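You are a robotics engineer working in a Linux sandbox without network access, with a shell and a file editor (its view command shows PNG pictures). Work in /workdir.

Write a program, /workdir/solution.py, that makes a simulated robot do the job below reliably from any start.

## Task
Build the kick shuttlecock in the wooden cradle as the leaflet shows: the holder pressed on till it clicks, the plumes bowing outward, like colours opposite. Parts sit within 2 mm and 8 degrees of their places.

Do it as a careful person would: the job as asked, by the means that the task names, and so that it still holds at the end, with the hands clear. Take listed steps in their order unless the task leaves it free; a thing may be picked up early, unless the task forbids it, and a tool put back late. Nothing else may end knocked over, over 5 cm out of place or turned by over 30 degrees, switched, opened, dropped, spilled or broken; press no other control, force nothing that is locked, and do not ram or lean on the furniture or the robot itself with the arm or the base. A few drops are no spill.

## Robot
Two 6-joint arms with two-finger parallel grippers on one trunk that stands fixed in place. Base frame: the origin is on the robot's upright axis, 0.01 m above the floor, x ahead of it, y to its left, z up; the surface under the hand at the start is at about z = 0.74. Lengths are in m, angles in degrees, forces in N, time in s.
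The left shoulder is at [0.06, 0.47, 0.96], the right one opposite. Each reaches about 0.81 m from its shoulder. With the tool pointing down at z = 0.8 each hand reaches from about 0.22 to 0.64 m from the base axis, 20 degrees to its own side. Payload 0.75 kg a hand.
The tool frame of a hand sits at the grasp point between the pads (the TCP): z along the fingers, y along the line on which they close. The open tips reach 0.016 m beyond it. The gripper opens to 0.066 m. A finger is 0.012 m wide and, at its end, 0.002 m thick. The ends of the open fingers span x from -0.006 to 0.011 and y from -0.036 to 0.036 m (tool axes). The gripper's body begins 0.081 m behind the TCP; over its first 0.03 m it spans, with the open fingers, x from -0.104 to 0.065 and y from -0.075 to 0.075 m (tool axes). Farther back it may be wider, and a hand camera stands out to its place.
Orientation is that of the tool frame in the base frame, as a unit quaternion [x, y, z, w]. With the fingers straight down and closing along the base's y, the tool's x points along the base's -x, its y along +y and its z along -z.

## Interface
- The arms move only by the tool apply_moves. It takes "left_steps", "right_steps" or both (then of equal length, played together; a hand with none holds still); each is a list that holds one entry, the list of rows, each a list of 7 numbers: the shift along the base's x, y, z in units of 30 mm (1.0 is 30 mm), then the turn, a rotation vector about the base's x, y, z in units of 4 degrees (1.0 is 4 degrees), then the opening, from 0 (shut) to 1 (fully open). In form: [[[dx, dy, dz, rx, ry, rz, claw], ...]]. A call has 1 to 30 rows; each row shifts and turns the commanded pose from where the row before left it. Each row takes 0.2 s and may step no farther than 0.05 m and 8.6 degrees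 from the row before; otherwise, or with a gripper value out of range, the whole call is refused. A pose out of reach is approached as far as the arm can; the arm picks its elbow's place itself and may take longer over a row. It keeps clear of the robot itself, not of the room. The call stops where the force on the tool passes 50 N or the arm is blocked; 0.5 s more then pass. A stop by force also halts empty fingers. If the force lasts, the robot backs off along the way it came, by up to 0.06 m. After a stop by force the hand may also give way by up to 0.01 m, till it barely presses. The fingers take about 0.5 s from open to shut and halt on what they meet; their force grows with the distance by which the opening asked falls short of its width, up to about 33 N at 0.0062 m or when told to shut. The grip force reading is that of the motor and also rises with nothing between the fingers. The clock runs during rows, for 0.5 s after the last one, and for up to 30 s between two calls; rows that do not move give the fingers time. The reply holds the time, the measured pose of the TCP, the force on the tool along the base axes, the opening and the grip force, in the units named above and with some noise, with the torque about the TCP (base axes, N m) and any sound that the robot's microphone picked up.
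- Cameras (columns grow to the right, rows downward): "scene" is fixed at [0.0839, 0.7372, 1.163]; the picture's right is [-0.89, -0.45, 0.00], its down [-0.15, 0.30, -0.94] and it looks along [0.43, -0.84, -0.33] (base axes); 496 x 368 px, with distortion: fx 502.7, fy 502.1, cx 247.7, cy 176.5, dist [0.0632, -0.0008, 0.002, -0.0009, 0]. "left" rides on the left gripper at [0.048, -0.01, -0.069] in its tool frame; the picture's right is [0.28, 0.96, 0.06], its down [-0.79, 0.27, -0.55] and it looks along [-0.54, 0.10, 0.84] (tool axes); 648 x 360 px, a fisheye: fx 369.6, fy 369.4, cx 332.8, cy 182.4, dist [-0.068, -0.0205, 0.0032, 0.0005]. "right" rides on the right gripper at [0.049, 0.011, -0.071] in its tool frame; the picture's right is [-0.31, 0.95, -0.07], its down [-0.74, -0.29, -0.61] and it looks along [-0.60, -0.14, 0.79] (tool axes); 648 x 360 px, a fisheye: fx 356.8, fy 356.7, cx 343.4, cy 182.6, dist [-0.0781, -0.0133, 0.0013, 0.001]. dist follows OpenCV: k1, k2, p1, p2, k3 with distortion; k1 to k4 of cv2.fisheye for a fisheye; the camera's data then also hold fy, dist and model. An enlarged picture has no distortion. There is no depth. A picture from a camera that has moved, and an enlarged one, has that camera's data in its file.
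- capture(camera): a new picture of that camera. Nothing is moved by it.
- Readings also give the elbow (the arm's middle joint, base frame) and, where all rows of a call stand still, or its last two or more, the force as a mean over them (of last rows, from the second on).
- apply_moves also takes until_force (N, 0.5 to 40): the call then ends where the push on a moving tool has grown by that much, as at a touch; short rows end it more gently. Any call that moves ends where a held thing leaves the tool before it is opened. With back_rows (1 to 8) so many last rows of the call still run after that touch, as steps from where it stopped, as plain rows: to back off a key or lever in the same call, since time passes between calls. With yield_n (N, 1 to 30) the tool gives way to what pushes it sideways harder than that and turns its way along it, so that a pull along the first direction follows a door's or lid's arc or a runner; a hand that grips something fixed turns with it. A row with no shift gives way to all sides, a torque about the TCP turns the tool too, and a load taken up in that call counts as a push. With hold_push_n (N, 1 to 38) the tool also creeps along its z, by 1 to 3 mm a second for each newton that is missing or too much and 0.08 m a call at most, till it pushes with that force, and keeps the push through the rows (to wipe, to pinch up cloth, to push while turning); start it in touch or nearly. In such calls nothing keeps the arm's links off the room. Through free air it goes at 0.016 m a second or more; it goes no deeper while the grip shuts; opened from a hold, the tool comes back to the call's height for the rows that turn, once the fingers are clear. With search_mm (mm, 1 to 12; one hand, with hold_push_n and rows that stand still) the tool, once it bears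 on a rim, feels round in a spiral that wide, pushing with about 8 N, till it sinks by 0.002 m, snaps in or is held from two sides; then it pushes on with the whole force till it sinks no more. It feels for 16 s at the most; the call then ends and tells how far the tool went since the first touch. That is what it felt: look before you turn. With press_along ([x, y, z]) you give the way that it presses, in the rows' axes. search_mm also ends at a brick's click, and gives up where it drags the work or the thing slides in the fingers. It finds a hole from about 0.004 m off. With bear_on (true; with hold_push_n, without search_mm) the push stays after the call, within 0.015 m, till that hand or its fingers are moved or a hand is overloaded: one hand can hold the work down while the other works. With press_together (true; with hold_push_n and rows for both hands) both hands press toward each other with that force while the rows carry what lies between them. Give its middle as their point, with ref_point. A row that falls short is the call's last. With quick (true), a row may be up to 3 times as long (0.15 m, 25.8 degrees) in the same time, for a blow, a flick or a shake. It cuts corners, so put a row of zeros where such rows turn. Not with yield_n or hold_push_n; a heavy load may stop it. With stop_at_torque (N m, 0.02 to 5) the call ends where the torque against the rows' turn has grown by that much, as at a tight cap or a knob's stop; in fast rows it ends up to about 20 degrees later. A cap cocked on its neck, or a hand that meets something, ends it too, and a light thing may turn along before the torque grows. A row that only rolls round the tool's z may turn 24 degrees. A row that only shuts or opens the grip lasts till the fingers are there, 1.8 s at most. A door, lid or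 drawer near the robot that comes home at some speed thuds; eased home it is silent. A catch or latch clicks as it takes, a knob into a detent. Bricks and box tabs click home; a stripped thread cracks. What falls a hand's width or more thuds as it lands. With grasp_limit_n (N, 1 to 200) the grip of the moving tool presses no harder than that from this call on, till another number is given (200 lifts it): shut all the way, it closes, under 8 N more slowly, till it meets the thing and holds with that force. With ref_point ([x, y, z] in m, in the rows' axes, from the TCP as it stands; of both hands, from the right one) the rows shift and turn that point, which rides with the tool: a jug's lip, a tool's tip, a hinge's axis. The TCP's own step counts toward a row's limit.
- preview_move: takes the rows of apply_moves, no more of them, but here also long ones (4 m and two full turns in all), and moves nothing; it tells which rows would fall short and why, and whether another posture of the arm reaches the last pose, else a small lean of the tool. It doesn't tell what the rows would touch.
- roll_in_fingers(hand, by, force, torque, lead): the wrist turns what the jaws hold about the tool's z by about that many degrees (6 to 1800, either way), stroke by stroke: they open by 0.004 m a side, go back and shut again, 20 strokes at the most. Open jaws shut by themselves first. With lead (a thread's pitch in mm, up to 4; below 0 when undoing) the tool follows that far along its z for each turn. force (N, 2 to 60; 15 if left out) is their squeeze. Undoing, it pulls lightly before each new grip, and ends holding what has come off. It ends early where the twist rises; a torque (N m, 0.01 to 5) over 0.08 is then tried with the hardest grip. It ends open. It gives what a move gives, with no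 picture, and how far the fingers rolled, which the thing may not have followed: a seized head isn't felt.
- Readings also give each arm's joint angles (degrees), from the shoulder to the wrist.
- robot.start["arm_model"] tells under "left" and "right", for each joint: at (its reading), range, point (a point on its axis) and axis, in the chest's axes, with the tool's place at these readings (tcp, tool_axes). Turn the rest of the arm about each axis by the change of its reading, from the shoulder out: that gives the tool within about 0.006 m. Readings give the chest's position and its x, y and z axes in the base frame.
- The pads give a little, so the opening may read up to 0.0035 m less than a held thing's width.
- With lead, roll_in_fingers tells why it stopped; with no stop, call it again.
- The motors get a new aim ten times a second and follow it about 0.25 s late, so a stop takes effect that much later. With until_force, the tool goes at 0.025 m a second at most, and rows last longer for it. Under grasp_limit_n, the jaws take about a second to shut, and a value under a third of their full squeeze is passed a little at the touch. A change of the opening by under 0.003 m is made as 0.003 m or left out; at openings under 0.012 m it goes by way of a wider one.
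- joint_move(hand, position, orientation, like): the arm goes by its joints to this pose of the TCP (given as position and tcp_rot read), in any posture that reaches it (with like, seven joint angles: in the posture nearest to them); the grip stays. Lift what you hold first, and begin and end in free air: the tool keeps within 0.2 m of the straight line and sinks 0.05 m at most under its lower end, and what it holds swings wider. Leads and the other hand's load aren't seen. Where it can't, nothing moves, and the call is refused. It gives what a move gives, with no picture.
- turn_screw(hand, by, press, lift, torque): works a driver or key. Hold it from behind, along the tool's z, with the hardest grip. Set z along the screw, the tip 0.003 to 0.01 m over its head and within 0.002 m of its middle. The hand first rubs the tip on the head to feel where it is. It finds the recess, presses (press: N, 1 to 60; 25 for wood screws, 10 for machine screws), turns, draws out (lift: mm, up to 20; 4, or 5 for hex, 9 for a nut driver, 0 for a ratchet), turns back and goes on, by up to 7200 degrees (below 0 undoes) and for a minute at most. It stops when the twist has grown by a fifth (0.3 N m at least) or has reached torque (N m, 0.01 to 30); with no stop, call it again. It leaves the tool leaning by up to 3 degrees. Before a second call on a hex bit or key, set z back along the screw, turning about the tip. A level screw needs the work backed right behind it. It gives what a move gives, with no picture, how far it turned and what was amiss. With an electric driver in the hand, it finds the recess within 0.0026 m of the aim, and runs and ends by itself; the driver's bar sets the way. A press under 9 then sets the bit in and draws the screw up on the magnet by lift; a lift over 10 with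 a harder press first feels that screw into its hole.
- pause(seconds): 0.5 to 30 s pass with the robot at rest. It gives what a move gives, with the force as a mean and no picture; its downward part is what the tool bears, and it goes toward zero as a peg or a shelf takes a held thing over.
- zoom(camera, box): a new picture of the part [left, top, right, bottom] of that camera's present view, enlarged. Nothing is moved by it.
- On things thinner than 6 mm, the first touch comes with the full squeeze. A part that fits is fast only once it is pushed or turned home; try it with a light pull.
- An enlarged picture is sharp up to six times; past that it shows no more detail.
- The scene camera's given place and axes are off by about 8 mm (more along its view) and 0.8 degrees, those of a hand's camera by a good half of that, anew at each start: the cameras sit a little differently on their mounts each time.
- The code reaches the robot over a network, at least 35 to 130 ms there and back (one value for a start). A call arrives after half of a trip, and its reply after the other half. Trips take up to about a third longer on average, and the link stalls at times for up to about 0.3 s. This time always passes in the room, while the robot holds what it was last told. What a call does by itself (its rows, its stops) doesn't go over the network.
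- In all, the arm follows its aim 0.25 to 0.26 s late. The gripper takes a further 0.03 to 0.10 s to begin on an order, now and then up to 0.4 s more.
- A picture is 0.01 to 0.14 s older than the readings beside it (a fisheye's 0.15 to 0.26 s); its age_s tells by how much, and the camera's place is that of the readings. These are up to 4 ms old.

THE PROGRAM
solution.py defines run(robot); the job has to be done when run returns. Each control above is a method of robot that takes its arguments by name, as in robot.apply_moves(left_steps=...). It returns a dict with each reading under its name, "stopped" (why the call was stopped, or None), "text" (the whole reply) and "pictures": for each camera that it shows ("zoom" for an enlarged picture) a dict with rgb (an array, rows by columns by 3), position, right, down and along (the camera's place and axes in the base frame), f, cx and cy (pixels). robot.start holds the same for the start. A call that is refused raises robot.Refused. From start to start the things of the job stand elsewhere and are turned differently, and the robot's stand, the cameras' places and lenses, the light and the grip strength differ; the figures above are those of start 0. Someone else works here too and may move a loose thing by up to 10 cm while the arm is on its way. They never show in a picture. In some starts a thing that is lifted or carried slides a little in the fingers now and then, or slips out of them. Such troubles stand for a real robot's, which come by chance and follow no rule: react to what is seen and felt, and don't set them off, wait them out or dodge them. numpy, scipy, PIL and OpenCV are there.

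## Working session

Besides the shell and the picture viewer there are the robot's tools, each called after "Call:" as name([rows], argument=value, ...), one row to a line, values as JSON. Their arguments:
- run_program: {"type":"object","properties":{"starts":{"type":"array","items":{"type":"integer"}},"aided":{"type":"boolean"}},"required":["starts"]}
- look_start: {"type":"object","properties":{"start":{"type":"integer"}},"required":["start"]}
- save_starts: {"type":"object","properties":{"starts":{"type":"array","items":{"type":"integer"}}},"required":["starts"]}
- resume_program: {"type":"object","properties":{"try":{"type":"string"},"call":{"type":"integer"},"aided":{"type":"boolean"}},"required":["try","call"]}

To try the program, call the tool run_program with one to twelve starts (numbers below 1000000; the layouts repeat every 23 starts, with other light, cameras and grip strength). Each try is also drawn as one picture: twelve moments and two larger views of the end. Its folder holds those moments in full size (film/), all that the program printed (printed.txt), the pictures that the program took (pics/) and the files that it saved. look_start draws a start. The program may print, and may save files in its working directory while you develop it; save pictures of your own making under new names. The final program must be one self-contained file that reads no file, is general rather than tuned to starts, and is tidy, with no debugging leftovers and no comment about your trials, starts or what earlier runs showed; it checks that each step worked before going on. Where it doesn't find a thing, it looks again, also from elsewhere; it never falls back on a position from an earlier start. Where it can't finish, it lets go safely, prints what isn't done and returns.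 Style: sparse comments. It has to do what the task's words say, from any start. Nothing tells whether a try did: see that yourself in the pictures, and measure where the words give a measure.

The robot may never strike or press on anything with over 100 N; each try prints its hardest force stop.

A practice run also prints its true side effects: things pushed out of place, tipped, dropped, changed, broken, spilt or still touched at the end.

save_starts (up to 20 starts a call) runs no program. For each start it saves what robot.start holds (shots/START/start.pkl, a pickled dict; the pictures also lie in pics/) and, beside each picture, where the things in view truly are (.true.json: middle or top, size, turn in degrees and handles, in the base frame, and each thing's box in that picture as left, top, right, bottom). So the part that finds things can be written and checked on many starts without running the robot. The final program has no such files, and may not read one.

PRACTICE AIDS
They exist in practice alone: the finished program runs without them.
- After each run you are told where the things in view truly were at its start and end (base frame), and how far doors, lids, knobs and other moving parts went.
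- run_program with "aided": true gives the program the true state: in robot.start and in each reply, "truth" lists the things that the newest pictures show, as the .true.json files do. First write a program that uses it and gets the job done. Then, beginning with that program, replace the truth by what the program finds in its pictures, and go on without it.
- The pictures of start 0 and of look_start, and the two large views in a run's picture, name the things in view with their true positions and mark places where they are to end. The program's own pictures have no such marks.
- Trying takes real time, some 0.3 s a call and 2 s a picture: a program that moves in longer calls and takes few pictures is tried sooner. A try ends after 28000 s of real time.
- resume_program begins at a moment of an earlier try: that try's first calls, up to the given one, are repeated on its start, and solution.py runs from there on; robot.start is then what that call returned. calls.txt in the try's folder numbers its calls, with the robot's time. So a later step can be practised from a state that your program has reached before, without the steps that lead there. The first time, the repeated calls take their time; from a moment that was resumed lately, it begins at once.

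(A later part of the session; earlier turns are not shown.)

```bash
cd /workdir && sed -n 270,322p src/h_job.py; cat /tmp/e_hybrid.py; cat exp/upto_holder.py; cat src/c_shape.py | sed -n 85,117p
```

```text
    def check_hold(self, part, watched=False):
        """Finds how a part lies in the fingers, from more sides while that is not clear."""
        arm, expected = self.arms[part.hand], part.T
        views = [self.look_at(a, part) for a in (arm, arm.other)[:1 + watched]]
        while part.fills(arm.gap):
            self.refit(part, views, 5 * MM, np.array([0.01, 1.5, 1.5])[:len(views)] * MM, part.slips((1, 30, 120)[len(views) - 1]))
            log('  hold', arm.gap / MM, between(expected, part.T) / MD, 'pinch', part.pivot / MM)  # dev
            if part.merit > (GOOD, 0.47, FAINT)[len(views) - 1] and part.match > FAIR:
                return
            if len(views) == 3:
                break
            part.T = expected
            self.watch(part, self.skin(part).mean(0), views[-1].T[:3, 3], [arm.T], 0.14)
            views.append(self.look_at(arm.other, part))
        raise Lost(part)

    def take(self, part, cost, arm, grasp, opening):
        if cost >= HOPELESS:
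            raise Trouble(f'no hand can take the {part.name} to its place')
        log('pick', part.name, arm.side, cost, opening, apply(grasp, PINCH) / MM, (part.T @ grasp)[:3, 2], arm.chain.ik(part.T @ grasp) / DEG)  # dev
        self.go(arm.other, PARK)
        self.spread(arm, opening)
        self.go(arm, arm.chain.ik(short_of(part.T @ grasp)))
        self.close_on(arm, part, grasp)

    def lift(self, part):
        arm = self.arms[part.hand]
        arm.glide(shifted(arm.T, 0.035 * UP))
        self.check_hold(part)

    def takings(self, part, onward):
        """The cost of each grasp for the other hand while this one holds the part."""
        G, hand = grasps(part).held, hand_shape(part.opening)
        cost = onward + handover_cost(part, inv(part.T)[None], G)[0]
        likely, rest = np.split(np.argsort(cost), [120])
        cost[rest], relative = np.inf, part.T @ G[likely]
        cost[likely] += tightness(np.minimum(*(hand_clearance(T, hand, hand.points) for T in (relative, inv(relative)))))
        return cost

    def meeting(self, part, grasp):
        """A posture for the holding arm in which the other can take the part with this grasp."""
        giver = self.arms[part.hand]
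        places = self.rng.uniform((0.3, -0.2, 0.1), (0.5, 0.2, 0.3), (8000, 3)) + self.table * UP
        given = pose(Rotation.random(8000, self.rng).as_matrix(), places)
        q, p = (arm.chain.ik(np.array([T, backed(T, 0.05)])) for arm, T in ((giver, given), (giver.other, given @ part.T @ grasp)))
        cost = strain(giver.chain, q).max(0) + strain(giver.other.chain, p).max(0) + 3 * (places[:, 2] - self.table)
        cost += np.exp((0.32 - places[:, 0]) / 0.04) + np.exp(2 - norm(places - self.cradle.T[:3, 3] - 0.1 * UP) / 0.05)
        for k in np.argsort(cost)[:np.sum(cost < HOPELESS)][:150]:
            if self.space(giver, beside=arm_points(giver.other, p[0, k], False)).clearance(q[:, k]).min() > 0.9 * AMPLE:
                if self.space(giver.other, part, arm_points(giver, q[0, k], False)).clearance(p[:, k]).min() > 0.9 * AMPLE:
                    log('handover', cost[k], q[0, k] / DEG, p[0, k] / DEG, places[k], apply(grasp, PINCH) / MM)  # dev
                    return q[0, k]


# ---------------------------------------------------------------- finding the parts

def doubt(shift, turn):
    return np.r_[shift * np.full(3, MM), turn * np.full(3, DEG), 1e-5]


FIXED, FIRM, NEAR, HELD = doubt(0.01, 0.01), doubt(0.5, 1), doubt(1.5, 1.5), doubt(2, 6)
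SEATED, LEVEL, LOOSE = doubt((0.7, 0.7, 2), 3), doubt(10, (0.3, 0.3, 20)), doubt(10, 20)
ANY_SIZE = np.r_[np.zeros(6), 0.05]
FAINT, FAIR, GOOD, SURE = 0.28, 0.4, 0.55, 0.68
STROKE = 0.01
AREA = np.array([(0.2, -0.5), (0.76, 0.5)])


def freedom(T):
    return LEVEL if abs(T[2, 2]) > 0.9999 else LOOSE


def sample(image, uv):
    flat = np.float32(uv).reshape(-1, 2)
    rows = np.resize(flat, (len(flat) // 4096 + 1, min(len(flat), 4096), 2))
    return np.float32(cv2.remap(image, rows, None, cv2.INTER_LINEAR)).ravel()[:len(flat)].reshape(uv.shape[:-1])


@lru_cache(24)
def colour_map(view, colour):
    like = likeness(colour, view.image)
    if colour == 'white':
        pale = view.image.min(-1)
        ridge = cv2.morphologyEx(pale, cv2.MORPH_TOPHAT, np.ones((int(0.02 * view.f) * 2 + 1,) * 2))
        like *= np.clip(5 * ridge / (pale + 0.01) - 0.4, 0, 1)
    return np.uint8(255 * like)


@lru_cache(64)
def blurred_map(view, colour, blur):
    return cv2.GaussianBlur(colour_map(view, colour), (0, 0), blur * view.f) * view.clear


def evidence(views, colour, points, blur=0.002):
    """How much the views agree that these points of the room have this colour."""
    total = count = 0
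    for view in views:
        uv = view.project(points)
        total, count = total + sample(blurred_map(view, colour, blur), uv), count + sample(view.clear, uv)
    return total / 255 / np.maximum(count + 0.3, 2.5)


def showing(views, point, most=8):
    good = [v for v in views if sample(v.clear, v.project([point]))[0] > 0.5]
    return sorted(good, key=lambda v: norm(v.T[:3, 3] - point))[:most]


class Part(Body):
    """A body that is looked for by a ring of its colour and pinched across its width at one of the heights in grips.

    It enters its seat at the height entry, is let go at the height rest and then comes to one of its outcomes.
    """
    width, grips, skews, squeeze = 0, (), (0,), 200
    level, entry, rest, lean = 0, 0, 0, 8
    lookalikes, seat, aims = (), None, ()

    def __init__(self, name, shape, colour, ring_height, ring_radii):
        super().__init__(shape)
        self.name, self.colour = name, colour
        self.mark, self.radii = ring_height * MM * UP, np.array(ring_radii) * MM

    @property
    def mm(self):
        return MM * self.scale

    @property
    def opening(self):
        return round(self.width * self.mm + STROKE, 3)

    def axis_at(self, height):
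        return pose(p=height * self.mm * UP)

    def awkwardness(self, height, yaw, lean):
        return np.minimum(0.6 * lean ** 2, 1.5)

    def settled(self, yaw):
        """The yaw to which a pinch at this yaw turns the part."""
        return yaw

    def pinched(self):
        """Where shutting fingers bring the part in their frame."""
        axis = self.axis_at(self.pivot[2] / self.mm)
        A = self.T @ axis
        along = unit(A[:3, 2] * [1, 0, 1])
        R = rot(unit(np.cross(A[:3, 2], along)) * np.arcsin(abs(A[1, 2]))) @ A[:3, :3]
        yaw = angle_about(along, R[:, 1], np.eye(3)[1])
        return pose(R, A[:3, 3] * [1, 0, 1]) @ turn('z', yaw - self.settled(yaw)) @ inv(axis)

    def slips(self, count):
        """Poses in the hand that the part may have slipped to, the likelier ones first."""
        spread = np.sqrt(np.arange(count) / 40) * np.c_[[20 * DEG, 35 * DEG, 6 * MM]]
        swing, roll, slide = np.random.default_rng(0).normal(0, spread)
        axis = self.axis_at(self.pivot[2] / self.mm)
        rolled = self.T @ axis @ turn('z', roll * (not self.shape.round)) @ pose(p=np.outer(slide, UP)) @ inv(axis)
        return pose(p=PINCH) @ turn('y', swing) @ pose(p=-PINCH) @ rolled

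    def fills(self, gap):
        """Whether the part can be between fingers that have shut this far."""
        return gap > self.width * self.mm / 4

    def upright(self, T):
        return T

    def outcomes(self):
        return [pose()]

    def marked_at(self, R, place):
        return pose(R, place - R @ self.mark * self.scale)

    def patterns(self, x, y):
        r, (inner, outer) = np.hypot(x, y), self.radii * self.scale
        yield (r >= inner) & (r <= outer), (r < inner - 4 * MM) | (abs(r - outer - 8 * MM) < 4 * MM)

    def spots(self, views, floor):
        """The places in the work area whose colours look most like this part's."""
        (low, high), cell = np.c_[AREA, (floor, floor + 0.06)], np.array([2.5, 2.5, 4]) * MM
        points = np.stack(np.meshgrid(*map(np.arange, low, high, cell), indexing='ij'), axis=-1)
        colour = np.stack([evidence(views, self.colour, layer) for layer in np.moveaxis(points, 2, 0)], axis=-1)
        score = reduce(np.maximum, (cv2.filter2D(colour, -1, on / on.sum() - off / off.sum())
                                    for on, off in self.patterns(*np.mgrid[-16:17, -16:17] * cell[0])))
        peaks = (score == ndimage.maximum_filter(score, (7, 7, 5))) & (score > 0.12)
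        return points[peaks][np.argsort(-score[peaks] * self.promise(views, points[peaks]))]

    def promise(self, views, places):
        return 1

    def guesses(self, views, place, floor, fallen):
        yield pose(p=np.r_[place[:2], floor + 4 * MM])
        for turns in [(0, 0)] + [(yaw, tilt) for yaw in range(0, 360, 40) for tilt in (40, 90, 135)] * fallen:
            yield self.marked_at(Rotation.from_euler('ZY', turns, degrees=True).as_matrix(), place)

    def search(self, views, floor, others, hints, count, first):
        """Bodies like this one, at the hinted poses or elsewhere above the floor, the best match first."""
        found, tried = [], 0

        def attempt(T, turns=self.lookalikes):
            body = Body(self.shape, T, self.scale)
            fit({body: freedom(T) + first * ANY_SIZE}, showing(views, apply(T, self.mark)), 5 * MM, others)
            mark = apply(body.T, self.mark * body.scale)
            sunk = self.shape.round and apply(body.T, body.scale * self.shape.points)[:, 2].min() < floor
            rivals = [b for b in found if b.shows(self.colour, mark)]
            taken = any(b.shows(self.colour, mark) for b in others if b.shape is not CRADLE or body.match < SURE)
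            if not (sunk or taken or any(b.merit > body.merit for b in rivals)):
                found[:] = [b for b in found if b not in rivals] + [body]
            for vector in turns if body.match > FAIR else ():
                attempt(self.marked_at(body.T[:3, :3] @ rot(np.radians(vector)), mark), ())

        def sure():
            return [b for b in found if b.match > SURE]

        for T in hints:
            attempt(T)
        for place in self.spots(views, floor) if len(sure()) < count else ():
            near = showing(views, place)
            if len(near) > 1 and not any(b.shows(self.colour, place) for b in sure() + others):
                tried += 1
                for T in self.guesses(near, place, floor, not first):
                    attempt(T)
            if len(sure()) >= count or tried == 10:
                break
        log(self.name, np.sort([b.match for b in found])[::-1])  # dev
        return sorted([b for b in found if b.match > FAIR], key=lambda b: -b.match)


class Cradle(Part):
    lookalikes = (0, 0, 30), (0, 0, 60)

    def __init__(self):
        super().__init__('cradle', CRADLE, 'steel', 15, (20, 26))


class Foot(Part):
    width, grips, squeeze, squash = 7, (18.5,), 2, 0.8 * MM
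    entry, rest, lean = 3, 4.5, 3.5

    def __init__(self):
        super().__init__('rubber foot', FOOT, 'black', 7, (0, 17))


class Disc(Part):
    squeeze = 10

    def __init__(self, name, colour, radius, height, level):
        super().__init__(name, disc_shape(colour, radius, height), colour, height, (4, radius - 0.7))
        self.width, self.grips, self.level = 2 * radius, (height / 2,), level
        self.entry, self.rest = PIN_TOP - level, PIN_TOP - level + 1.5

    def upright(self, T):
        return T if T[2, 2] > 0 else T @ pose(p=self.mark * self.scale) @ turn('x', np.pi)

    def outcomes(self):
        """In its seat, cocked on the pin's tip or slipped off beside it."""
        stuck = [pose(rot([0, tilt * DEG, 0]), np.array([out, 0, height - self.level]) * self.mm)
                 for out, height, tilt in ((-1, 21.6, 30), (1, 21.6, 60), (22, 6, 25))]
        return [pose()] + [turn('z', yaw * DEG) @ T for T in stuck for yaw in range(0, 360, 30)]


class Holder(Part):
    width, grips, level = 23.9, (17,), 17
    entry, lookalikes = PIN_TOP - level, ((0, 0, 30), (0, 0, 60), (180, 0, 0))
    slippery = False

    def __init__(self):
        super().__init__('feather holder', HOLDER, 'blue', 14, (0, 11))

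    @property
    def top(self):
        return 2 * self.shape.middle * self.scale


class Plume(Part):
    """Pinched by its plug, its shaft or the faces of its vane."""
    width, grips, skews = 2.8, (11, 29, 44, 52, 93, 107, 120), (0, 15, -15, 30, -30, 45, -45)
    entry = 14

    def __init__(self, vane):
        super().__init__(vane + ' plume', plume_shape(vane), 'white', 25, (0, 0))
        self.vane = vane

    @property
    def sockets(self):
        return pose(SOCKETS[:, :3, :3], (SOCKETS[:, :3, 3] - self.entry * UP) * self.mm)

    def axis_at(self, height):
        slope = np.arctan((spine(height + 4) - spine(height - 4)) / 8)
        return pose(rot([0, slope, 0]), np.array([spine(height), 0, height]) * self.mm)

    def awkwardness(self, height, yaw, lean):
        on_shaft = abs(height - 29) / 100 + (height > 50) + np.exp((abs(np.cos(lean)) - 0.75) / 0.1) + 2.5 * (yaw - self.settled(yaw)) ** 2
        on_vane = height / 80 + 11 * np.cos(yaw) ** 2
        return np.where(height < 58, on_shaft, on_vane)

    def settled(self, yaw):
        return yaw - wrap(yaw, np.pi / 2)

    def fills(self, gap):
        return super().fills(gap) or self.pivot[2] > 55 * self.mm

    def outcomes(self):
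        return pose(rot(np.radians([(0, 4, 0), (3, 4, 0), (-3, 4, 0), (0, 0, 0)])))

    def patterns(self, x, y):
        for angle in np.arange(0, 180, 10) * DEG:
            along, across = abs(x * np.cos(angle) + y * np.sin(angle)), abs(y * np.cos(angle) - x * np.sin(angle))
            yield (along < 22 * MM) & (across < 1.3 * MM), (along < 22 * MM) & (abs(across - 6 * MM) < 2 * MM)

    def promise(self, views, places):
        """How much of the vane's colour lies at the right distance from each place."""
        round_it = np.concatenate([circle(r, z, sides=120) for r in (65, 80) for z in range(-16, 21, 4)]) * MM
        return np.clip([evidence(views, self.vane, place + round_it).max() for place in places], 0.02, 0.4)

    def guesses(self, views, place, floor, fallen):
        """The pose that puts shaft and vane on their colours, by a random search."""
        rng = np.random.default_rng(0)
        shaft = np.array([(spine(z), 0, z) for z in (2, 8, 15, 25, 35, 45, 54, 62)]) * MM * self.scale
        vane = np.array([(spine(z), y, z) for z, w in ((72, 4), (88, 9), (108, 9), (120, 4)) for y in (-w, w)])
        vane = vane * MM * self.scale
        R = Rotation.from_euler('ZYZ', rng.uniform((0, 50, 0), (360, 120, 360), (20000, 3)), degrees=True).as_matrix()
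        places = place + rng.normal(0, MM, (20000, 3)) + R[:, :, 2] * rng.normal(0, 8 * MM, (20000, 1))
        for blur in np.repeat([0.008, 0.005, 0.002], 3):
            T = self.marked_at(R, places)
            score = np.sqrt(evidence(views, 'white', apply(T, shaft), blur)).mean(1) ** 3
            score *= 0.02 + np.sqrt(evidence(views, self.vane, apply(T, vane), blur)).mean(1)
            best = np.repeat(np.argsort(-score)[:100], 20)
            R = R[best] @ rot(rng.normal(0, [5 * blur, 5 * blur, 50 * blur], (2000, 3)))
            places = places[best] + rng.normal(0, 0.15 * blur, (2000, 3)) + R[:, :, 2] * rng.normal(0, 2 * MM, (2000, 1))
        return T[best[:1]]

_ck = checkpoint
class Enough(BaseException): pass
def checkpoint(job, label):
    _ck(job, label)
    if label == 'done feather holder':
        job.survey(); raise Enough
_run = run
def run(robot):
    try: _run(robot)
    except Enough: pass
    return Shape([('white', np.r_[square(2.4, 0), square(4.2, 2), square(4.2, 20)])]
                 + [('white', np.r_[a, b]) for a, b in zip(shaft, shaft[1:])]
                 + [(colour, np.r_[a, b]) for a, b in zip(vane, vane[1:])])


def disc_shape(colour, radius, height):
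    return Shape([(colour, lathe((radius, 0), (radius, height)))],
                 [(colour, circle(4, height), 1), (colour, circle(4, 0), -1)], round=True)


@lru_cache(64)
def hand_shape(gap, stroke=0):
    """A hand in its tool frame; with a stroke, all the room that its fingers take as they shut by so much."""
    levels = [(15.2, (-1.5, 8.6), (-0.15, 1.35)), (-27.5, (-17.6, 17), (4.35, 21.5)),
              (-42, (-24, 29), (5.8, 25)), (-52, (-27, 27), (6.8, 26)), (-79, (-19, 19), (7, 26))]
    levels = [box(xs, np.array([gap - stroke, gap]) / MM / 2 + ys, [z]) for z, xs, ys in levels]
    fingers = [np.r_[a, b] * [1, side, 1] for side in (1, -1) for a, b in zip(levels, levels[1:])]
    body = [box((-25, 25), (-76, 76), (-101, -77)), box((-42, 32), (-32, 32), (-200, -101)),
            box((20, 65), (-26, 26), (-93, -74)),
            np.r_[box([-42], (-22, 22), (-134, -86)), box([-104], (-22, 22), (-136, -96)), box([-118], (-22, 22), [-123])]]
    return Shape([('black', corners) for corners in fingers + body], spacing=6)


FINGER_PIECES = 8
PINCH, TIPS = np.array([3.5, 0, 12]) * MM, box((-1.5, 8.6), [0], [15.2]) * MM
FLOOR, PIN_TOP = 12, 25.5
SOCKETS = turn('z', np.arange(4) * np.pi / 2) @ pose(p=(5.85, 0, 25.9))
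FOOT = Shape([('black', lathe((19, 0), (19, 8), (18, 9))), ('black', lathe((3.5, 9), (3.5, 24.5), (2.5, PIN_TOP)))], round=True)
HOLDER = Shape([('blue', lathe((11.94, 0), (11.94, 25.9)))],
               [('blue', apply(T, square(4.9, 0)), 1) for T in SOCKETS] + [('blue', circle(3.8, 0), -1)])
CRADLE = Shape([('wood', np.r_[square(89.3, 0), square(89.3, 11), square(87.3, 12)]), ('steel', lathe((25.8, 12), (25.8, 15)))]
               + [('steel', np.r_[circle(6, 12, x, y, 16), circle(4.5, 15.4, x, y, 16)]) for x, y, _ in square(71.4, 0)],
               [('steel', circle(19.55, 15), 1)])
```

```bash
cd /workdir && cat src/e_find.py; cat src/g_plan.py
```

```text
# ---------------------------------------------------------------- finding the parts

def doubt(shift, turn):
    return np.r_[shift * np.full(3, MM), turn * np.full(3, DEG), 1e-5]


FIXED, FIRM, NEAR, HELD = doubt(0.01, 0.01), doubt(0.5, 1), doubt(1.5, 1.5), doubt(2, 6)
SEATED, LEVEL, LOOSE = doubt((0.7, 0.7, 2), 3), doubt(10, (0.3, 0.3, 20)), doubt(10, 20)
ANY_SIZE = np.r_[np.zeros(6), 0.05]
FAINT, FAIR, GOOD, SURE = 0.28, 0.4, 0.55, 0.68
STROKE = 0.01
AREA = np.array([(0.2, -0.5), (0.76, 0.5)])


def freedom(T):
    return LEVEL if abs(T[2, 2]) > 0.9999 else LOOSE


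def sample(image, uv):
    flat = np.float32(uv).reshape(-1, 2)
    rows = np.resize(flat, (len(flat) // 4096 + 1, min(len(flat), 4096), 2))
    return np.float32(cv2.remap(image, rows, None, cv2.INTER_LINEAR)).ravel()[:len(flat)].reshape(uv.shape[:-1])


@lru_cache(24)
def colour_map(view, colour):
    like = likeness(colour, view.image)
    if colour == 'white':
        pale = view.image.min(-1)
        ridge = cv2.morphologyEx(pale, cv2.MORPH_TOPHAT, np.ones((int(0.02 * view.f) * 2 + 1,) * 2))
        like *= np.clip(5 * ridge / (pale + 0.01) - 0.4, 0, 1)
    return np.uint8(255 * like)


@lru_cache(64)
def blurred_map(view, colour, blur):
    return cv2.GaussianBlur(colour_map(view, colour), (0, 0), blur * view.f) * view.clear


def evidence(views, colour, points, blur=0.002):
    """How much the views agree that these points of the room have this colour."""
    total = count = 0
    for view in views:
        uv = view.project(points)
        total, count = total + sample(blurred_map(view, colour, blur), uv), count + sample(view.clear, uv)
    return total / 255 / np.maximum(count + 0.3, 2.5)


def showing(views, point, most=8):
    good = [v for v in views if sample(v.clear, v.project([point]))[0] > 0.5]
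    return sorted(good, key=lambda v: norm(v.T[:3, 3] - point))[:most]


class Part(Body):
    """A body that is looked for by a ring of its colour and pinched across its width at one of the heights in grips.

    It enters its seat at the height entry, is let go at the height rest and then comes to one of its outcomes.
    """
    width, grips, skews, squeeze = 0, (), (0,), 200
    level, entry, rest, lean = 0, 0, 0, 8
    lookalikes, seat, aims = (), None, ()

    def __init__(self, name, shape, colour, ring_height, ring_radii):
        super().__init__(shape)
        self.name, self.colour = name, colour
        self.mark, self.radii = ring_height * MM * UP, np.array(ring_radii) * MM

    @property
    def mm(self):
        return MM * self.scale

    @property
    def opening(self):
        return round(self.width * self.mm + STROKE, 3)

    def axis_at(self, height):
        return pose(p=height * self.mm * UP)

    def awkwardness(self, height, yaw, lean):
        return np.minimum(0.6 * lean ** 2, 1.5)

    def settled(self, yaw):
        """The yaw to which a pinch at this yaw turns the part."""
        return yaw

    def pinched(self):
        """Where shutting fingers bring the part in their frame."""
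        axis = self.axis_at(self.pivot[2] / self.mm)
        A = self.T @ axis
        along = unit(A[:3, 2] * [1, 0, 1])
        R = rot(unit(np.cross(A[:3, 2], along)) * np.arcsin(abs(A[1, 2]))) @ A[:3, :3]
        yaw = angle_about(along, R[:, 1], np.eye(3)[1])
        return pose(R, A[:3, 3] * [1, 0, 1]) @ turn('z', yaw - self.settled(yaw)) @ inv(axis)

    def slips(self, count):
        """Poses in the hand that the part may have slipped to, the likelier ones first."""
        spread = np.sqrt(np.arange(count) / 40) * np.c_[[20 * DEG, 35 * DEG, 6 * MM]]
        swing, roll, slide = np.random.default_rng(0).normal(0, spread)
        axis = self.axis_at(self.pivot[2] / self.mm)
        rolled = self.T @ axis @ turn('z', roll * (not self.shape.round)) @ pose(p=np.outer(slide, UP)) @ inv(axis)
        return pose(p=PINCH) @ turn('y', swing) @ pose(p=-PINCH) @ rolled

    def fills(self, gap):
        """Whether the part can be between fingers that have shut this far."""
        return gap > self.width * self.mm / 4

    def upright(self, T):
        return T

    def outcomes(self):
        return [pose()]

    def marked_at(self, R, place):
        return pose(R, place - R @ self.mark * self.scale)

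    def patterns(self, x, y):
        r, (inner, outer) = np.hypot(x, y), self.radii * self.scale
        yield (r >= inner) & (r <= outer), (r < inner - 4 * MM) | (abs(r - outer - 8 * MM) < 4 * MM)

    def spots(self, views, floor):
        """The places in the work area whose colours look most like this part's."""
        (low, high), cell = np.c_[AREA, (floor, floor + 0.06)], np.array([2.5, 2.5, 4]) * MM
        points = np.stack(np.meshgrid(*map(np.arange, low, high, cell), indexing='ij'), axis=-1)
        colour = np.stack([evidence(views, self.colour, layer) for layer in np.moveaxis(points, 2, 0)], axis=-1)
        score = reduce(np.maximum, (cv2.filter2D(colour, -1, on / on.sum() - off / off.sum())
                                    for on, off in self.patterns(*np.mgrid[-16:17, -16:17] * cell[0])))
        peaks = (score == ndimage.maximum_filter(score, (7, 7, 5))) & (score > 0.12)
        return points[peaks][np.argsort(-score[peaks] * self.promise(views, points[peaks]))]

    def promise(self, views, places):
        return 1

    def guesses(self, views, place, floor, fallen):
        yield pose(p=np.r_[place[:2], floor + 4 * MM])
        for turns in [(0, 0)] + [(yaw, tilt) for yaw in range(0, 360, 40) for tilt in (40, 90, 135)] * fallen:
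            yield self.marked_at(Rotation.from_euler('ZY', turns, degrees=True).as_matrix(), place)

    def search(self, views, floor, others, hints, count, first):
        """Bodies like this one, at the hinted poses or elsewhere above the floor, the best match first."""
        found, tried = [], 0

        def attempt(T, turns=self.lookalikes):
            body = Body(self.shape, T, self.scale)
            fit({body: freedom(T) + first * ANY_SIZE}, showing(views, apply(T, self.mark)), 5 * MM, others)
            mark = apply(body.T, self.mark * body.scale)
            sunk = self.shape.round and apply(body.T, body.scale * self.shape.points)[:, 2].min() < floor
            rivals = [b for b in found if b.shows(self.colour, mark)]
            taken = any(b.shows(self.colour, mark) for b in others if b.shape is not CRADLE or body.match < SURE)
            if not (sunk or taken or any(b.merit > body.merit for b in rivals)):
                found[:] = [b for b in found if b not in rivals] + [body]
            for vector in turns if body.match > FAIR else ():
                attempt(self.marked_at(body.T[:3, :3] @ rot(np.radians(vector)), mark), ())

        def sure():
            return [b for b in found if b.match > SURE]

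        for T in hints:
            attempt(T)
        for place in self.spots(views, floor) if len(sure()) < count else ():
            near = showing(views, place)
            if len(near) > 1 and not any(b.shows(self.colour, place) for b in sure() + others):
                tried += 1
                for T in self.guesses(near, place, floor, not first):
                    attempt(T)
            if len(sure()) >= count or tried == 10:
                break
        log(self.name, np.sort([b.match for b in found])[::-1])  # dev
        return sorted([b for b in found if b.match > FAIR], key=lambda b: -b.match)


class Cradle(Part):
    lookalikes = (0, 0, 30), (0, 0, 60)

    def __init__(self):
        super().__init__('cradle', CRADLE, 'steel', 15, (20, 26))


class Foot(Part):
    width, grips, squeeze, squash = 7, (18.5,), 2, 0.8 * MM
    entry, rest, lean = 3, 4.5, 3.5

    def __init__(self):
        super().__init__('rubber foot', FOOT, 'black', 7, (0, 17))


class Disc(Part):
    squeeze = 10

    def __init__(self, name, colour, radius, height, level):
        super().__init__(name, disc_shape(colour, radius, height), colour, height, (4, radius - 0.7))
        self.width, self.grips, self.level = 2 * radius, (height / 2,), level
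        self.entry, self.rest = PIN_TOP - level, PIN_TOP - level + 1.5

    def upright(self, T):
        return T if T[2, 2] > 0 else T @ pose(p=self.mark * self.scale) @ turn('x', np.pi)

    def outcomes(self):
        """In its seat, cocked on the pin's tip or slipped off beside it."""
        stuck = [pose(rot([0, tilt * DEG, 0]), np.array([out, 0, height - self.level]) * self.mm)
                 for out, height, tilt in ((-1, 21.6, 30), (1, 21.6, 60), (22, 6, 25))]
        return [pose()] + [turn('z', yaw * DEG) @ T for T in stuck for yaw in range(0, 360, 30)]


class Holder(Part):
    width, grips, level = 23.9, (17,), 17
    entry, lookalikes = PIN_TOP - level, ((0, 0, 30), (0, 0, 60), (180, 0, 0))

    def __init__(self):
        super().__init__('feather holder', HOLDER, 'blue', 14, (0, 11))

    @property
    def top(self):
        return 2 * self.shape.middle * self.scale


class Plume(Part):
    """Pinched by its plug, its shaft or the faces of its vane."""
    width, grips, skews = 2.8, (11, 29, 44, 52, 93, 107, 120), (0, 15, -15, 30, -30, 45, -45)
    entry = 14

    def __init__(self, vane):
        super().__init__(vane + ' plume', plume_shape(vane), 'white', 25, (0, 0))
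        self.vane = vane

    @property
    def sockets(self):
        return pose(SOCKETS[:, :3, :3], (SOCKETS[:, :3, 3] - self.entry * UP) * self.mm)

    def axis_at(self, height):
        slope = np.arctan((spine(height + 4) - spine(height - 4)) / 8)
        return pose(rot([0, slope, 0]), np.array([spine(height), 0, height]) * self.mm)

    def awkwardness(self, height, yaw, lean):
        on_shaft = abs(height - 29) / 100 + (height > 50) + np.exp((abs(np.cos(lean)) - 0.75) / 0.1) + 2.5 * (yaw - self.settled(yaw)) ** 2
        on_vane = height / 80 + 11 * np.cos(yaw) ** 2
        return np.where(height < 58, on_shaft, on_vane)

    def settled(self, yaw):
        return yaw - wrap(yaw, np.pi / 2)

    def fills(self, gap):
        return super().fills(gap) or self.pivot[2] > 55 * self.mm

    def outcomes(self):
        return pose(rot(np.radians([(0, 4, 0), (3, 4, 0), (-3, 4, 0), (0, 0, 0)])))

    def patterns(self, x, y):
        for angle in np.arange(0, 180, 10) * DEG:
            along, across = abs(x * np.cos(angle) + y * np.sin(angle)), abs(y * np.cos(angle) - x * np.sin(angle))
            yield (along < 22 * MM) & (across < 1.3 * MM), (along < 22 * MM) & (abs(across - 6 * MM) < 2 * MM)

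    def promise(self, views, places):
        """How much of the vane's colour lies at the right distance from each place."""
        round_it = np.concatenate([circle(r, z, sides=120) for r in (65, 80) for z in range(-16, 21, 4)]) * MM
        return np.clip([evidence(views, self.vane, place + round_it).max() for place in places], 0.02, 0.4)

    def guesses(self, views, place, floor, fallen):
        """The pose that puts shaft and vane on their colours, by a random search."""
        rng = np.random.default_rng(0)
        shaft = np.array([(spine(z), 0, z) for z in (2, 8, 15, 25, 35, 45, 54, 62)]) * MM * self.scale
        vane = np.array([(spine(z), y, z) for z, w in ((72, 4), (88, 9), (108, 9), (120, 4)) for y in (-w, w)])
        vane = vane * MM * self.scale
        R = Rotation.from_euler('ZYZ', rng.uniform((0, 50, 0), (360, 120, 360), (20000, 3)), degrees=True).as_matrix()
        places = place + rng.normal(0, MM, (20000, 3)) + R[:, :, 2] * rng.normal(0, 8 * MM, (20000, 1))
        for blur in np.repeat([0.008, 0.005, 0.002], 3):
            T = self.marked_at(R, places)
            score = np.sqrt(evidence(views, 'white', apply(T, shaft), blur)).mean(1) ** 3
            score *= 0.02 + np.sqrt(evidence(views, self.vane, apply(T, vane), blur)).mean(1)
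            best = np.repeat(np.argsort(-score)[:100], 20)
            R = R[best] @ rot(rng.normal(0, [5 * blur, 5 * blur, 50 * blur], (2000, 3)))
            places = places[best] + rng.normal(0, 0.15 * blur, (2000, 3)) + R[:, :, 2] * rng.normal(0, 2 * MM, (2000, 1))
        return T[best[:1]]


# ---------------------------------------------------------------- planning

PARK = np.radians([0, -10, 90, 0, 90, 0])
AMPLE = 0.02
LINK_RADIUS = 0.045
HOPELESS = 40


def backed(T, by):
    return T @ pose(p=(0, 0, -by))


def short_of(T):
    return shifted(backed(T, 0.022), 0.03 * UP)


def margin(points):
    """The room left round points of the hand, which grows away from the finger tips."""
    return 0.06 * norm(points - PINCH).clip(0, 0.15)


def hand_clearance(poses, shape, points):
    out = []
    for back in inv(poses):
        x, y, z = local = back[:3, :3] @ points.T + back[:3, 3:]
        near = local.T[(np.maximum(abs(x), abs(y)) < 0.07 - z) & (abs(x + 0.025) < 0.12) & (abs(y) < 0.105) & (z > -0.23)]
        out.append(np.min(shape.gaps(near).min(1) - margin(near), initial=AMPLE))
    return np.array(out)


def tightness(clearance):
    return 2.5 * np.exp(-clearance / (3 * MM))


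def strain(chain, q):
    """A cost for postures near a joint's end, a straight elbow or a straight wrist."""
    spare = np.minimum(q - chain.range[:, 0], chain.range[:, 1] - q) / DEG + [0, 2.5, 0, 0, 0, 0]
    _, _, elbow, twist, wrist, roll = np.moveaxis(q / DEG, -1, 0)
    cost = np.exp((8 - spare) / 4).sum(-1) + np.exp((38 - elbow) / 8) + np.exp((20 - wrist) / 6)
    return np.where((spare.min(-1) > 3) & (elbow > 27) & (wrist > 10), cost + (twist / 300) ** 2 + (roll / 400) ** 2, np.inf)


def link_axes(chain, q):
    shoulder, elbow, wrist = np.moveaxis(chain.links(q), -2, 0)
    return np.concatenate([np.linspace(shoulder, elbow, 8, axis=-2), np.linspace(elbow, wrist, 12, axis=-2)], axis=-2)


def arm_points(arm, q, hand=True):
    ball = LINK_RADIUS * unit(box(*[(-1, 0, 1)] * 3))
    links = (link_axes(arm.chain, q)[:, None] + ball).reshape(-1, 3)
    return np.r_[links, apply(arm.chain.fk(q), hand_shape(round(arm.gap, 3)).skin)] if hand else links


class Space:
    """What one arm has to keep clear of; load holds the points of what it carries, in the tool frame."""

    def __init__(self, arm, table, points, hand, load=None):
        self.arm, self.chain, self.table, self.points, self.hand, self.load = arm, arm.chain, table, points, hand, load
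        self.coarse, self.corners = cKDTree(thinned(points, 8 * MM)), np.concatenate(hand.pieces)

    def clearance(self, q):
        T = self.chain.fk(q)
        tips = cKDTree(T[:, :3, 3])
        near = [points[tips.query(points, distance_upper_bound=r)[0] < r] for points, r in ((self.points, 0.05), (self.coarse.data, 0.24))]
        x, _, z = np.moveaxis(apply(T, self.corners), -1, 0)
        off_trunk = np.maximum(x - 0.17, np.minimum(z - 0.91, x - 0.14))
        gaps = [hand_clearance(T, self.hand, np.concatenate(near))[:, None], off_trunk,
                z - self.table + 4 * MM - 2 * margin(self.corners),
                self.coarse.query(link_axes(self.chain, q), distance_upper_bound=0.08)[0] - LINK_RADIUS - 0.01]
        if self.load is not None:
            load = apply(T, self.load)
            gaps += [self.coarse.query(load, distance_upper_bound=0.03)[0] - 3 * MM, load[..., 2] - self.table]
        return np.concatenate(gaps, axis=1).min(1)

    def dislike(self, poses):
        """A cost for tool poses like those at which something has gone wrong."""
        weight = np.array([2, 2, 2, 15])
        return sum(2 * np.exp(-np.sum(((poses - T) * weight) ** 2, axis=(1, 2))) for T in self.arm.failures)

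    def cost(self, poses, rise, back=0.05):
        """How awkward each tool pose is, with the ways straight up and straight back from it."""
        flat = poses.reshape(-1, 4, 4)
        _, first, copies = np.unique(flat.round(5) + 0, axis=0, return_index=True, return_inverse=True)
        T = flat[first]
        q = self.chain.ik(np.array([T, backed(T, 0.015), shifted(T, 0.5 * rise * UP), backed(T, back), shifted(T, rise * UP)]))
        cost = strain(self.chain, q).max(0) + self.dislike(T)
        sunk = self.table - apply(T, self.corners)[..., 2].min(1)
        # A hand that rests on the table with one finger alone shuts above what lies there.
        cost += np.where(sunk < 6 * MM, (sunk.clip(0, STROKE * abs(T[:, 2, 1])) / (1.2 * MM)) ** 2, np.inf)
        able = cost < HOPELESS
        if able.any():
            cost[able] += sum(share * tightness(self.clearance(q[k, able])) for k, share in enumerate((0.6, 0.3, 0.3)))
        return cost[copies].reshape(poses.shape[:-2])

    def shove(self, start, ends):
        """How far things would be pushed aside by points that go from the start to each of the ends."""
        shares = np.linspace(0.1, 1, 12)[:, None, None]
        hits = cKDTree(self.points).query(start + shares[..., None] * (ends - start) + 5 * MM * UP, distance_upper_bound=3 * MM)[0] < 1
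        return np.max(hits * (1.1 - shares) * norm((ends - start)[..., :2]), axis=(0, 2))

    def path(self, goal):
        """Joint positions that lead to the goal, from a road map whose legs are checked as they are needed."""
        rng, ends = np.random.default_rng(0), np.array([self.arm.q, goal])
        poses, at_ends = self.chain.fk(ends), self.clearance(ends)

        def lack(q):
            from_ends = norm(self.chain.fk(q)[:, None, :3, 3] - poses[:, :3, 3])
            wanted = np.minimum(np.min(at_ends - 3 * MM + 0.15 * from_ends, axis=1), 0.8 * AMPLE)
            return np.maximum(wanted - self.clearance(q), 0)

        ways = rng.normal(0.7 * UP, 0.6, (20, 2, 3)) - poses[:, :3, 2] * rng.uniform(0, 1.5, (20, 2, 1))
        raised = self.chain.ik(shifted(poses, ways * rng.uniform(0.02, 0.12, (20, 2, 1))))
        folded = ends + (PARK - ends) * rng.uniform(0, 1, (20, 2, 6)) ** [1, 2, 2, 3, 3, 3]
        stops = np.r_[raised, folded, [[PARK, PARK]]].reshape(-1, 6)
        stops = np.r_[ends, stops[strain(self.chain, stops) < HOPELESS]]
        stops = stops[lack(stops) == 0]
        length, lacks = norm((stops[:, None] - stops) * [40, 40, 30, 14, 14, 9]) + 3, np.full((len(stops),) * 2, -1.0)
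        while True:
            blocked = np.sum(lacks > 0, axis=0)
            cost = length + np.where(lacks < 0, length ** 1.5 * blocked.sum() / 200, 10 * (lacks / MM) ** 2)
            route, onward = [0], dijkstra(cost, indices=1, return_predecessors=True)[1]
            while route[-1] != 1:
                route.append(onward[route[-1]])
            legs = lacks[route[:-1], route[1:]]
            if legs.min() >= 0:
                break
            a, b = route[np.argmax((legs < 0) * (1 + blocked[route[1:]] + blocked[route[:-1]])):][:2]
            lacks[a, b] = lacks[b, a] = min(lack(np.linspace(stops[a], stops[b], int(length[a, b]))).max(), AMPLE)
        log('  path', self.arm.side, np.sum(lacks >= 0) // 2, -legs.max() / MM, at_ends / MM) if np.sum(lacks >= 0) > 20 else 0  # dev
        if legs.max() > 11 * MM:
            raise Trouble(f'the {self.arm.side} arm has no free way')
        return stops[route[1:]]

    def viewpoint(self, point, rival, hides, nearest):
        """A posture that shows a point from the side, across the line of sight of a camera at rival."""
        heading, slope, roll, distance = grid(np.arange(0, 360, 12) * DEG, np.array([12, 22, 34, 48, 65]) * DEG,
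                                              np.arange(0, 360, 45) * DEG, np.geomspace(nearest, nearest + 0.16, 4))
        T = pose(p=point) @ turn('z', heading) @ turn('y', np.pi / 2 + slope) @ turn('z', roll)
        T = T @ pose(p=-np.c_[0.03 - 0.38 * distance, 0 * distance, distance])
        q, way_in, eyes = self.chain.ik(T), self.chain.ik(backed(T, 0.06)), apply(T, self.arm.mount[:3, 3])
        sight = unit(eyes - point)
        cost = strain(self.chain, q) + 6 * distance + 2.5 * dot(sight, unit(rival - point)) ** 2 + 3 * (sight[:, 2] - 0.45) ** 2
        cost += strain(self.chain, way_in) / 4 + self.dislike(T)
        best, choice = HOPELESS, None
        for batch in np.array_split(np.argsort(cost)[:1200], 30):
            batch = batch[cost[batch] < best]
            for postures in q, way_in:
                batch = batch[self.clearance(postures[batch]) > 0.9 * AMPLE] if len(batch) else batch
            for k in batch:
                total = cost[k] + 6 * hides(eyes[k]).mean()
                if total < best:
                    best, choice = total, q[k]
        if choice is None:
            raise Trouble(f'the {self.arm.side} arm has no place to look from')
        return choice


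class Grasps:
    """Tool poses in a part's frame that pinch it: first as the fingers meet it, held after it has turned in them."""

    def __init__(self, part, askew):
        height, yaw, lean = grid(part.grips, np.arange(0, 360, 15) * DEG, np.arange(-180, 180, 5 if askew else 10) * DEG)
        axes, tools = np.array([part.axis_at(h) for h in height]), turn('y', np.pi + lean) @ pose(p=-PINCH)
        first, held = axes @ turn('z', yaw) @ turn('x', askew * DEG) @ tools, axes @ turn('z', part.settled(yaw)) @ tools
        self.opening = round(part.opening + abs(askew) / 3 * MM, 3)
        cost = part.awkwardness(height, yaw, lean)
        able = cost < 4.2
        skin = thinned(part.shape.skin * part.scale, 3 * MM)
        for G in (held, *(backed(first, back * MM) for back in (0, 12, 24, 32))):
            able[able] = hand_clearance(G[able], hand_shape((part if G is held else self).opening - 4 * MM), skin) > 0
        steady = able & (cost < 3) & (abs(yaw - part.settled(yaw)) < DEG)
        self.first, self.first_cost, self.swing = first[able], cost[able] + abs(askew) / 8, first[able] @ inv(held[able])
        self.held, self.held_cost = (grasps(part).held, grasps(part).held_cost) if askew else (first[steady], cost[steady])
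        self.becomes = cdist(*((G * [1, 1, 1, 50]).reshape(-1, 16) for G in (held[able], self.held))).argmin(1)


@lru_cache(48)
def grasps(part, askew=0):
    return Grasps(part, askew)


def handover_cost(part, given, taken):
    """A rough cost for each pair of grasps: the hands should face each other and pinch at different places."""
    a, b = (apply(G, PINCH + np.outer([-0.5, 0.5], [0, part.width * part.scale, 0])) for G in (given, taken))
    apart = np.minimum(cdist(a[:, 0], b[:, 0]), cdist(a[:, 0], b[:, 1])) > 12 * MM
    return np.where(apart, 1.5 + np.exp((given[:, :3, 2] @ taken[:, :3, 2].T + 0.2) / 0.15), np.inf)
```

```bash
cd /workdir && ls runs | tail -8; d=$(ls -d runs/*045*/ | head -1); ls $d | head -12; grep -n "pressed\|pick feather\|insert feather\|TROUBLE" $(ls -d runs/*045*/*28*/ | head -1)log.txt | cut -c1-170 | head -70
```

```text
047_start37
047_start38
047_start39
047_start42
047_start43
047_start44
047_start45
047_start49
calls.txt
ck100.pkl
ck123.pkl
ck145.pkl
ck161.pkl
ck185.pkl
ck207.pkl
ck226.pkl
ck245.pkl
ck328.pkl
ck355.pkl
ck390.pklls: cannot access 'runs/*045*/*28*/': No such file or directory
grep: log.txt: No such file or directory
```

```bash
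cd /workdir && cat src/dev.py; diff /tmp/h_hybrid.py old/src_045/h_job.py
```

```text
import pickle, time, io
np.set_printoptions(suppress=True, linewidth=220, precision=2)
_T0 = time.time()
LOGFILE = 'log.txt'
def log(*a):
    if LOGFILE is None:
        print(*a); return
    with open(LOGFILE, 'a') as f:
        print(f'[{time.time()-_T0:.0f}]', *[round(float(x), 3) if isinstance(x, float) else x for x in a], file=f)
def pack(v):
    d = {k: x for k, x in v.__dict__.items() if not k.startswith('_') and k not in ('image', 'clear')}
    d['rgb'] = cv2.imencode('.png', v.rgb)[1]
    return d
def unpack(d):
    v = View.__new__(View); v.__dict__.update(d); v.rgb = cv2.imdecode(d['rgb'], 1); v.shift = np.zeros(3)
    return v

def overlay(view, outlines, crop=None, size=480):
    os_ = [o for o in outlines if o.view is view]
    P = [(view.project(w), t / o.weight.clip(1e-9)) for o in os_ for w, m, t in [o.pull(0.2 * MM)]]
    lo, span = np.zeros(2), float(view.size.max())
    if crop and P:
        a = np.concatenate([p for p, _ in P]); span = np.ptp(a, axis=0).max() * crop + 8; lo = (a.min(0) + a.max(0)) / 2 - span / 2
    k = size / span
    im = cv2.warpAffine(view.rgb, np.array([[k, 0, -lo[0] * k], [0, k, -lo[1] * k]]), (size, size), flags=cv2.INTER_CUBIC)
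    im = np.uint8(255 * (im / 255) ** 0.8)
    for p, t in P:
        for q, w in zip((p - lo) * k, t):
            cv2.circle(im, tuple(int(x) for x in (q * 16).clip(-1e6, 1e6)), 14, (0, 255, 255) if w > .5 else (255, 0, 0), -1, cv2.LINE_AA, 4)
    return im

def restore(b, W):
    for a in b.arms.values(): a.correct(W['err'][a.side]); a.white = W['white'][a.side]
    for p, T in zip(b.parts, W['T']): p.T, p.scale = T, W['scale']
    b.decoys = [Body(b.washer.shape, T, W['scale']) for T in W['decoys']]
    b.table, b.room, b.marks = W['table'], W['room'], W['marks']
    b.cradle.T = b.cradle.T @ turn('z', -np.round(np.arctan2(b.cradle.T[1, 0], b.cradle.T[0, 0]) / (np.pi / 2)) * np.pi / 2)

MD = np.repeat([MM, DEG], 3)
def note(reply, arm):
    if reply['stopped'] or reply.get('heard'): log('  NOTE', reply['time'], reply['stopped'], reply.get('heard'))

LIMIT = 4200
DEV = dict(cache=False)
def where_raised():
    import traceback, sys
    return '>'.join(f.name for f in traceback.extract_tb(sys.exc_info()[2])[1:])
class Counting:
    def __init__(self, robot): self._r, self.n = robot, 0; self.start = robot.start; self.Refused = robot.Refused
    def __getattr__(self, k):
        def call(**kw):
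            t = time.time(); r = getattr(self._r, k)(**kw); self.n += 1; self.last = r
            with open('times.txt', 'a') as f: print(self.n, k, round(t - _T0, 1), round(time.time() - t, 1), r.get('time'), round(time.process_time(), 1), file=f)
            if time.time() - _T0 > LIMIT: raise KeyError('dev time limit')
            return r
        return call

def checkpoint(job, label):
    robot = job.arms['left'].robot
    if not isinstance(robot, Counting): return
    idx = {id(p): i for i, p in enumerate(job.parts)}
    S = dict(n=robot.n, start=robot.start, table=job.table, room=job.room, marks=job.marks, decoys=[(d.T, d.scale) for d in job.decoys],
             parts=[dict(T=p.T, scale=p.scale, hand=p.hand, seat=p.seat, aims=p.aims) for p in job.parts],
             arms={s: {k: getattr(a, k) for k in ('error', 'white', 'clicked', 'opening', 'command', 'band', 'doubt', 'q', 'gap', 'wrench')} for s, a in job.arms.items()})
    pickle.dump(S, open(f'ck{robot.n}.pkl', 'wb')); log('CHECKPOINT', robot.n, label)

def load_checkpoint(path, robot):
    S = pickle.load(open(path, 'rb')); robot.start, robot.n = S['start'], S['n']; job = Job(robot)
    job.table, job.room, job.marks = S['table'], S['room'], S['marks']
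    job.decoys = [Body(job.washer.shape, *d) for d in S['decoys']]
    for p, d in zip(job.parts, S['parts']): p.__dict__.update(d)
    for s, d in S['arms'].items(): job.arms[s].__dict__.update(d); job.arms[s].correct(d['error'])
    return job

def keep_views(job, views):
    keep_views.n = getattr(keep_views, 'n', 0) + 1
    pickle.dump([pack(v) for v in views], open(f'views{keep_views.n}.pkl', 'wb')); checkpoint(job, f'survey {keep_views.n} of {len(views)} views')

def dev_job(robot):
    import os
    cache = DEV['cache']
    robot = Counting(robot)
    n = int(os.getcwd().split('start')[-1].split('_')[0])
    if robot.start['time'] > 0: snap.job = load_checkpoint(open('/workdir/resume.txt').read().strip(), robot)
    else: snap.job = cached(robot, Job) if cache and os.path.exists(f'/workdir/sv/w{n}.pkl') else Job(robot)
    DEV['known'] = snap.job.marks is not None and not any(p.hand for p in snap.job.parts)
    return snap.job

def new_picture():
    new_picture.n = getattr(new_picture, 'n', -1) + 1
    if hasattr(snap, 'job'): snap.before = [p.T for p in snap.job.parts]
    return new_picture.n

def record(arm, before, aim, rows):
    import sys
    with open('moves.pkl', 'ab') as f:
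        pickle.dump(dict(side=arm.side, q0=before, q=arm.q, aim0=aim, aim=arm.aim, band=arm.band, doubt=np.diag(arm.doubt), sag=arm.sag(arm.q), rows=rows,
                         wrench=arm.wrench, kind=sys._getframe(2).f_code.co_name, n=arm.robot.n), f)

def snap(label, views, doubts=None, wobble=0):
    if doubts:
        keep = {p: (p.T, p.match, p.seen) for p in doubts}
        fit({p: FIXED for p in doubts}, views, 3 * MM, snap.job.known(), wobble)
        for p in doubts: p.T, p.match, p.seen = keep[p]
    snap.n = getattr(snap, 'n', 0) + 1
    if LOGFILE == 'log.txt':
        pickle.dump(dict(views=[{k: x for k, x in v.__dict__.items() if k not in ('image', 'clear', 'rgb')} for v in views], before=snap.before,
                         parts=[dict(T=p.T, hand=p.hand, seat=p.seat) for p in snap.job.parts]), open(f's{snap.n:03d}.pkl', 'wb'))
    im = np.hstack([overlay(v, fit.outlines, 1.25, 400) for v in views[-3:]])
    cv2.putText(im, f'{snap.n} {label}', (4, 392), 0, .5, (255, 255, 0))
    cv2.imwrite(f's{snap.n:03d}.jpg', im[..., ::-1]); return f'#{snap.n}'

def cached(robot, cls):
    import os
    n = int(os.getcwd().split('start')[-1]); b = cls(robot); restore(b, pickle.load(open(f'/workdir/sv/w{n}.pkl', 'rb')))
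    return b
234,235c234,235
<     def approach(self, arm, part, grasp):
<         """From a little way off, brings the tool by sight to this pose in a part's frame; gives the part's pose."""
---
>     def close_on(self, arm, part, grasp):
>         """From a little way off, brings the open fingers round a part by sight and shuts them."""
247,250d246
<         return body.T
< 
<     def close_on(self, arm, part, grasp):
<         T = self.approach(arm, part, grasp)
252c248
<         part.T, part.hand = inv(arm.T) @ T, arm.side
---
>         part.T, part.hand = inv(arm.T) @ body.T, arm.side
472,473c468,469
<         """Lets go of a part and draws back; the holder is pressed till it clicks, the foot if it lies on the ring."""
<         arm, pinch = self.arms[part.hand], part.pivot
---
>         """Lets go of a part and draws back; the holder is first pressed till it clicks, the foot if it lies on the ring."""
>         arm, point, pinch = self.arms[part.hand], part.T[:3, 3], part.pivot
475c471
<         def offset():
---
>         def height():
477c473
<             return self.measure(part, base, seat, 3 * MM)[0]
---
>             return self.measure(part, base, seat, 3 * MM)[0][2]
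479,483c475,476
<         def press(force, point, spot):
<             """Presses with a point of the tool on a spot of the part; tells whether the tool has slid off that."""
<             goal = apply(base.T @ seat, spot)
<             arm.press(point, force, (goal - apply(arm.T, point)) * [1, 1, 0.6])
<             return apply(arm.T, point)[2] < goal[2] - 3 * MM
---
>         def press(force):
>             arm.press(point, force, (apply(base.T @ seat, pinch) - apply(arm.T, PINCH)) * [1, 1, 0.6])
487,488c480,481
<             part.slippery |= press(force, PINCH, pinch)
<             if self.clicked or part.slippery:
---
>             press(force)
>             if self.clicked:
492c485
<             if offset()[2] < 1.2 * MM:
---
>             if height() < 1.2 * MM:
495c488
<             press(force, PINCH, pinch)
---
>             press(force)
498,506c491
<         on_pin = np.all(abs(offset()) < doubt((2, 2, 7), 5)[:6])
<         if part is self.holder and on_pin and not self.clicked:
<             tip = min(TIPS, key=lambda point: arm.T[2, :3] @ point)
<             above = pose(arm.T[:3, :3], apply(part.T, part.top) + 1.5 * MM * UP) @ pose(p=-tip)
<             arm.grip(0)
<             self.approach(arm, part, inv(part.T) @ above)
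<             any(press(force, tip, part.top) or self.clicked for force in (12, 22, 30, 38))
<             arm.glide(backed(arm.T, 0.03))
<             offset()
---
>         height()
556,557d540
<         for arm in self.arms.values():
<             arm.failures.clear()
```

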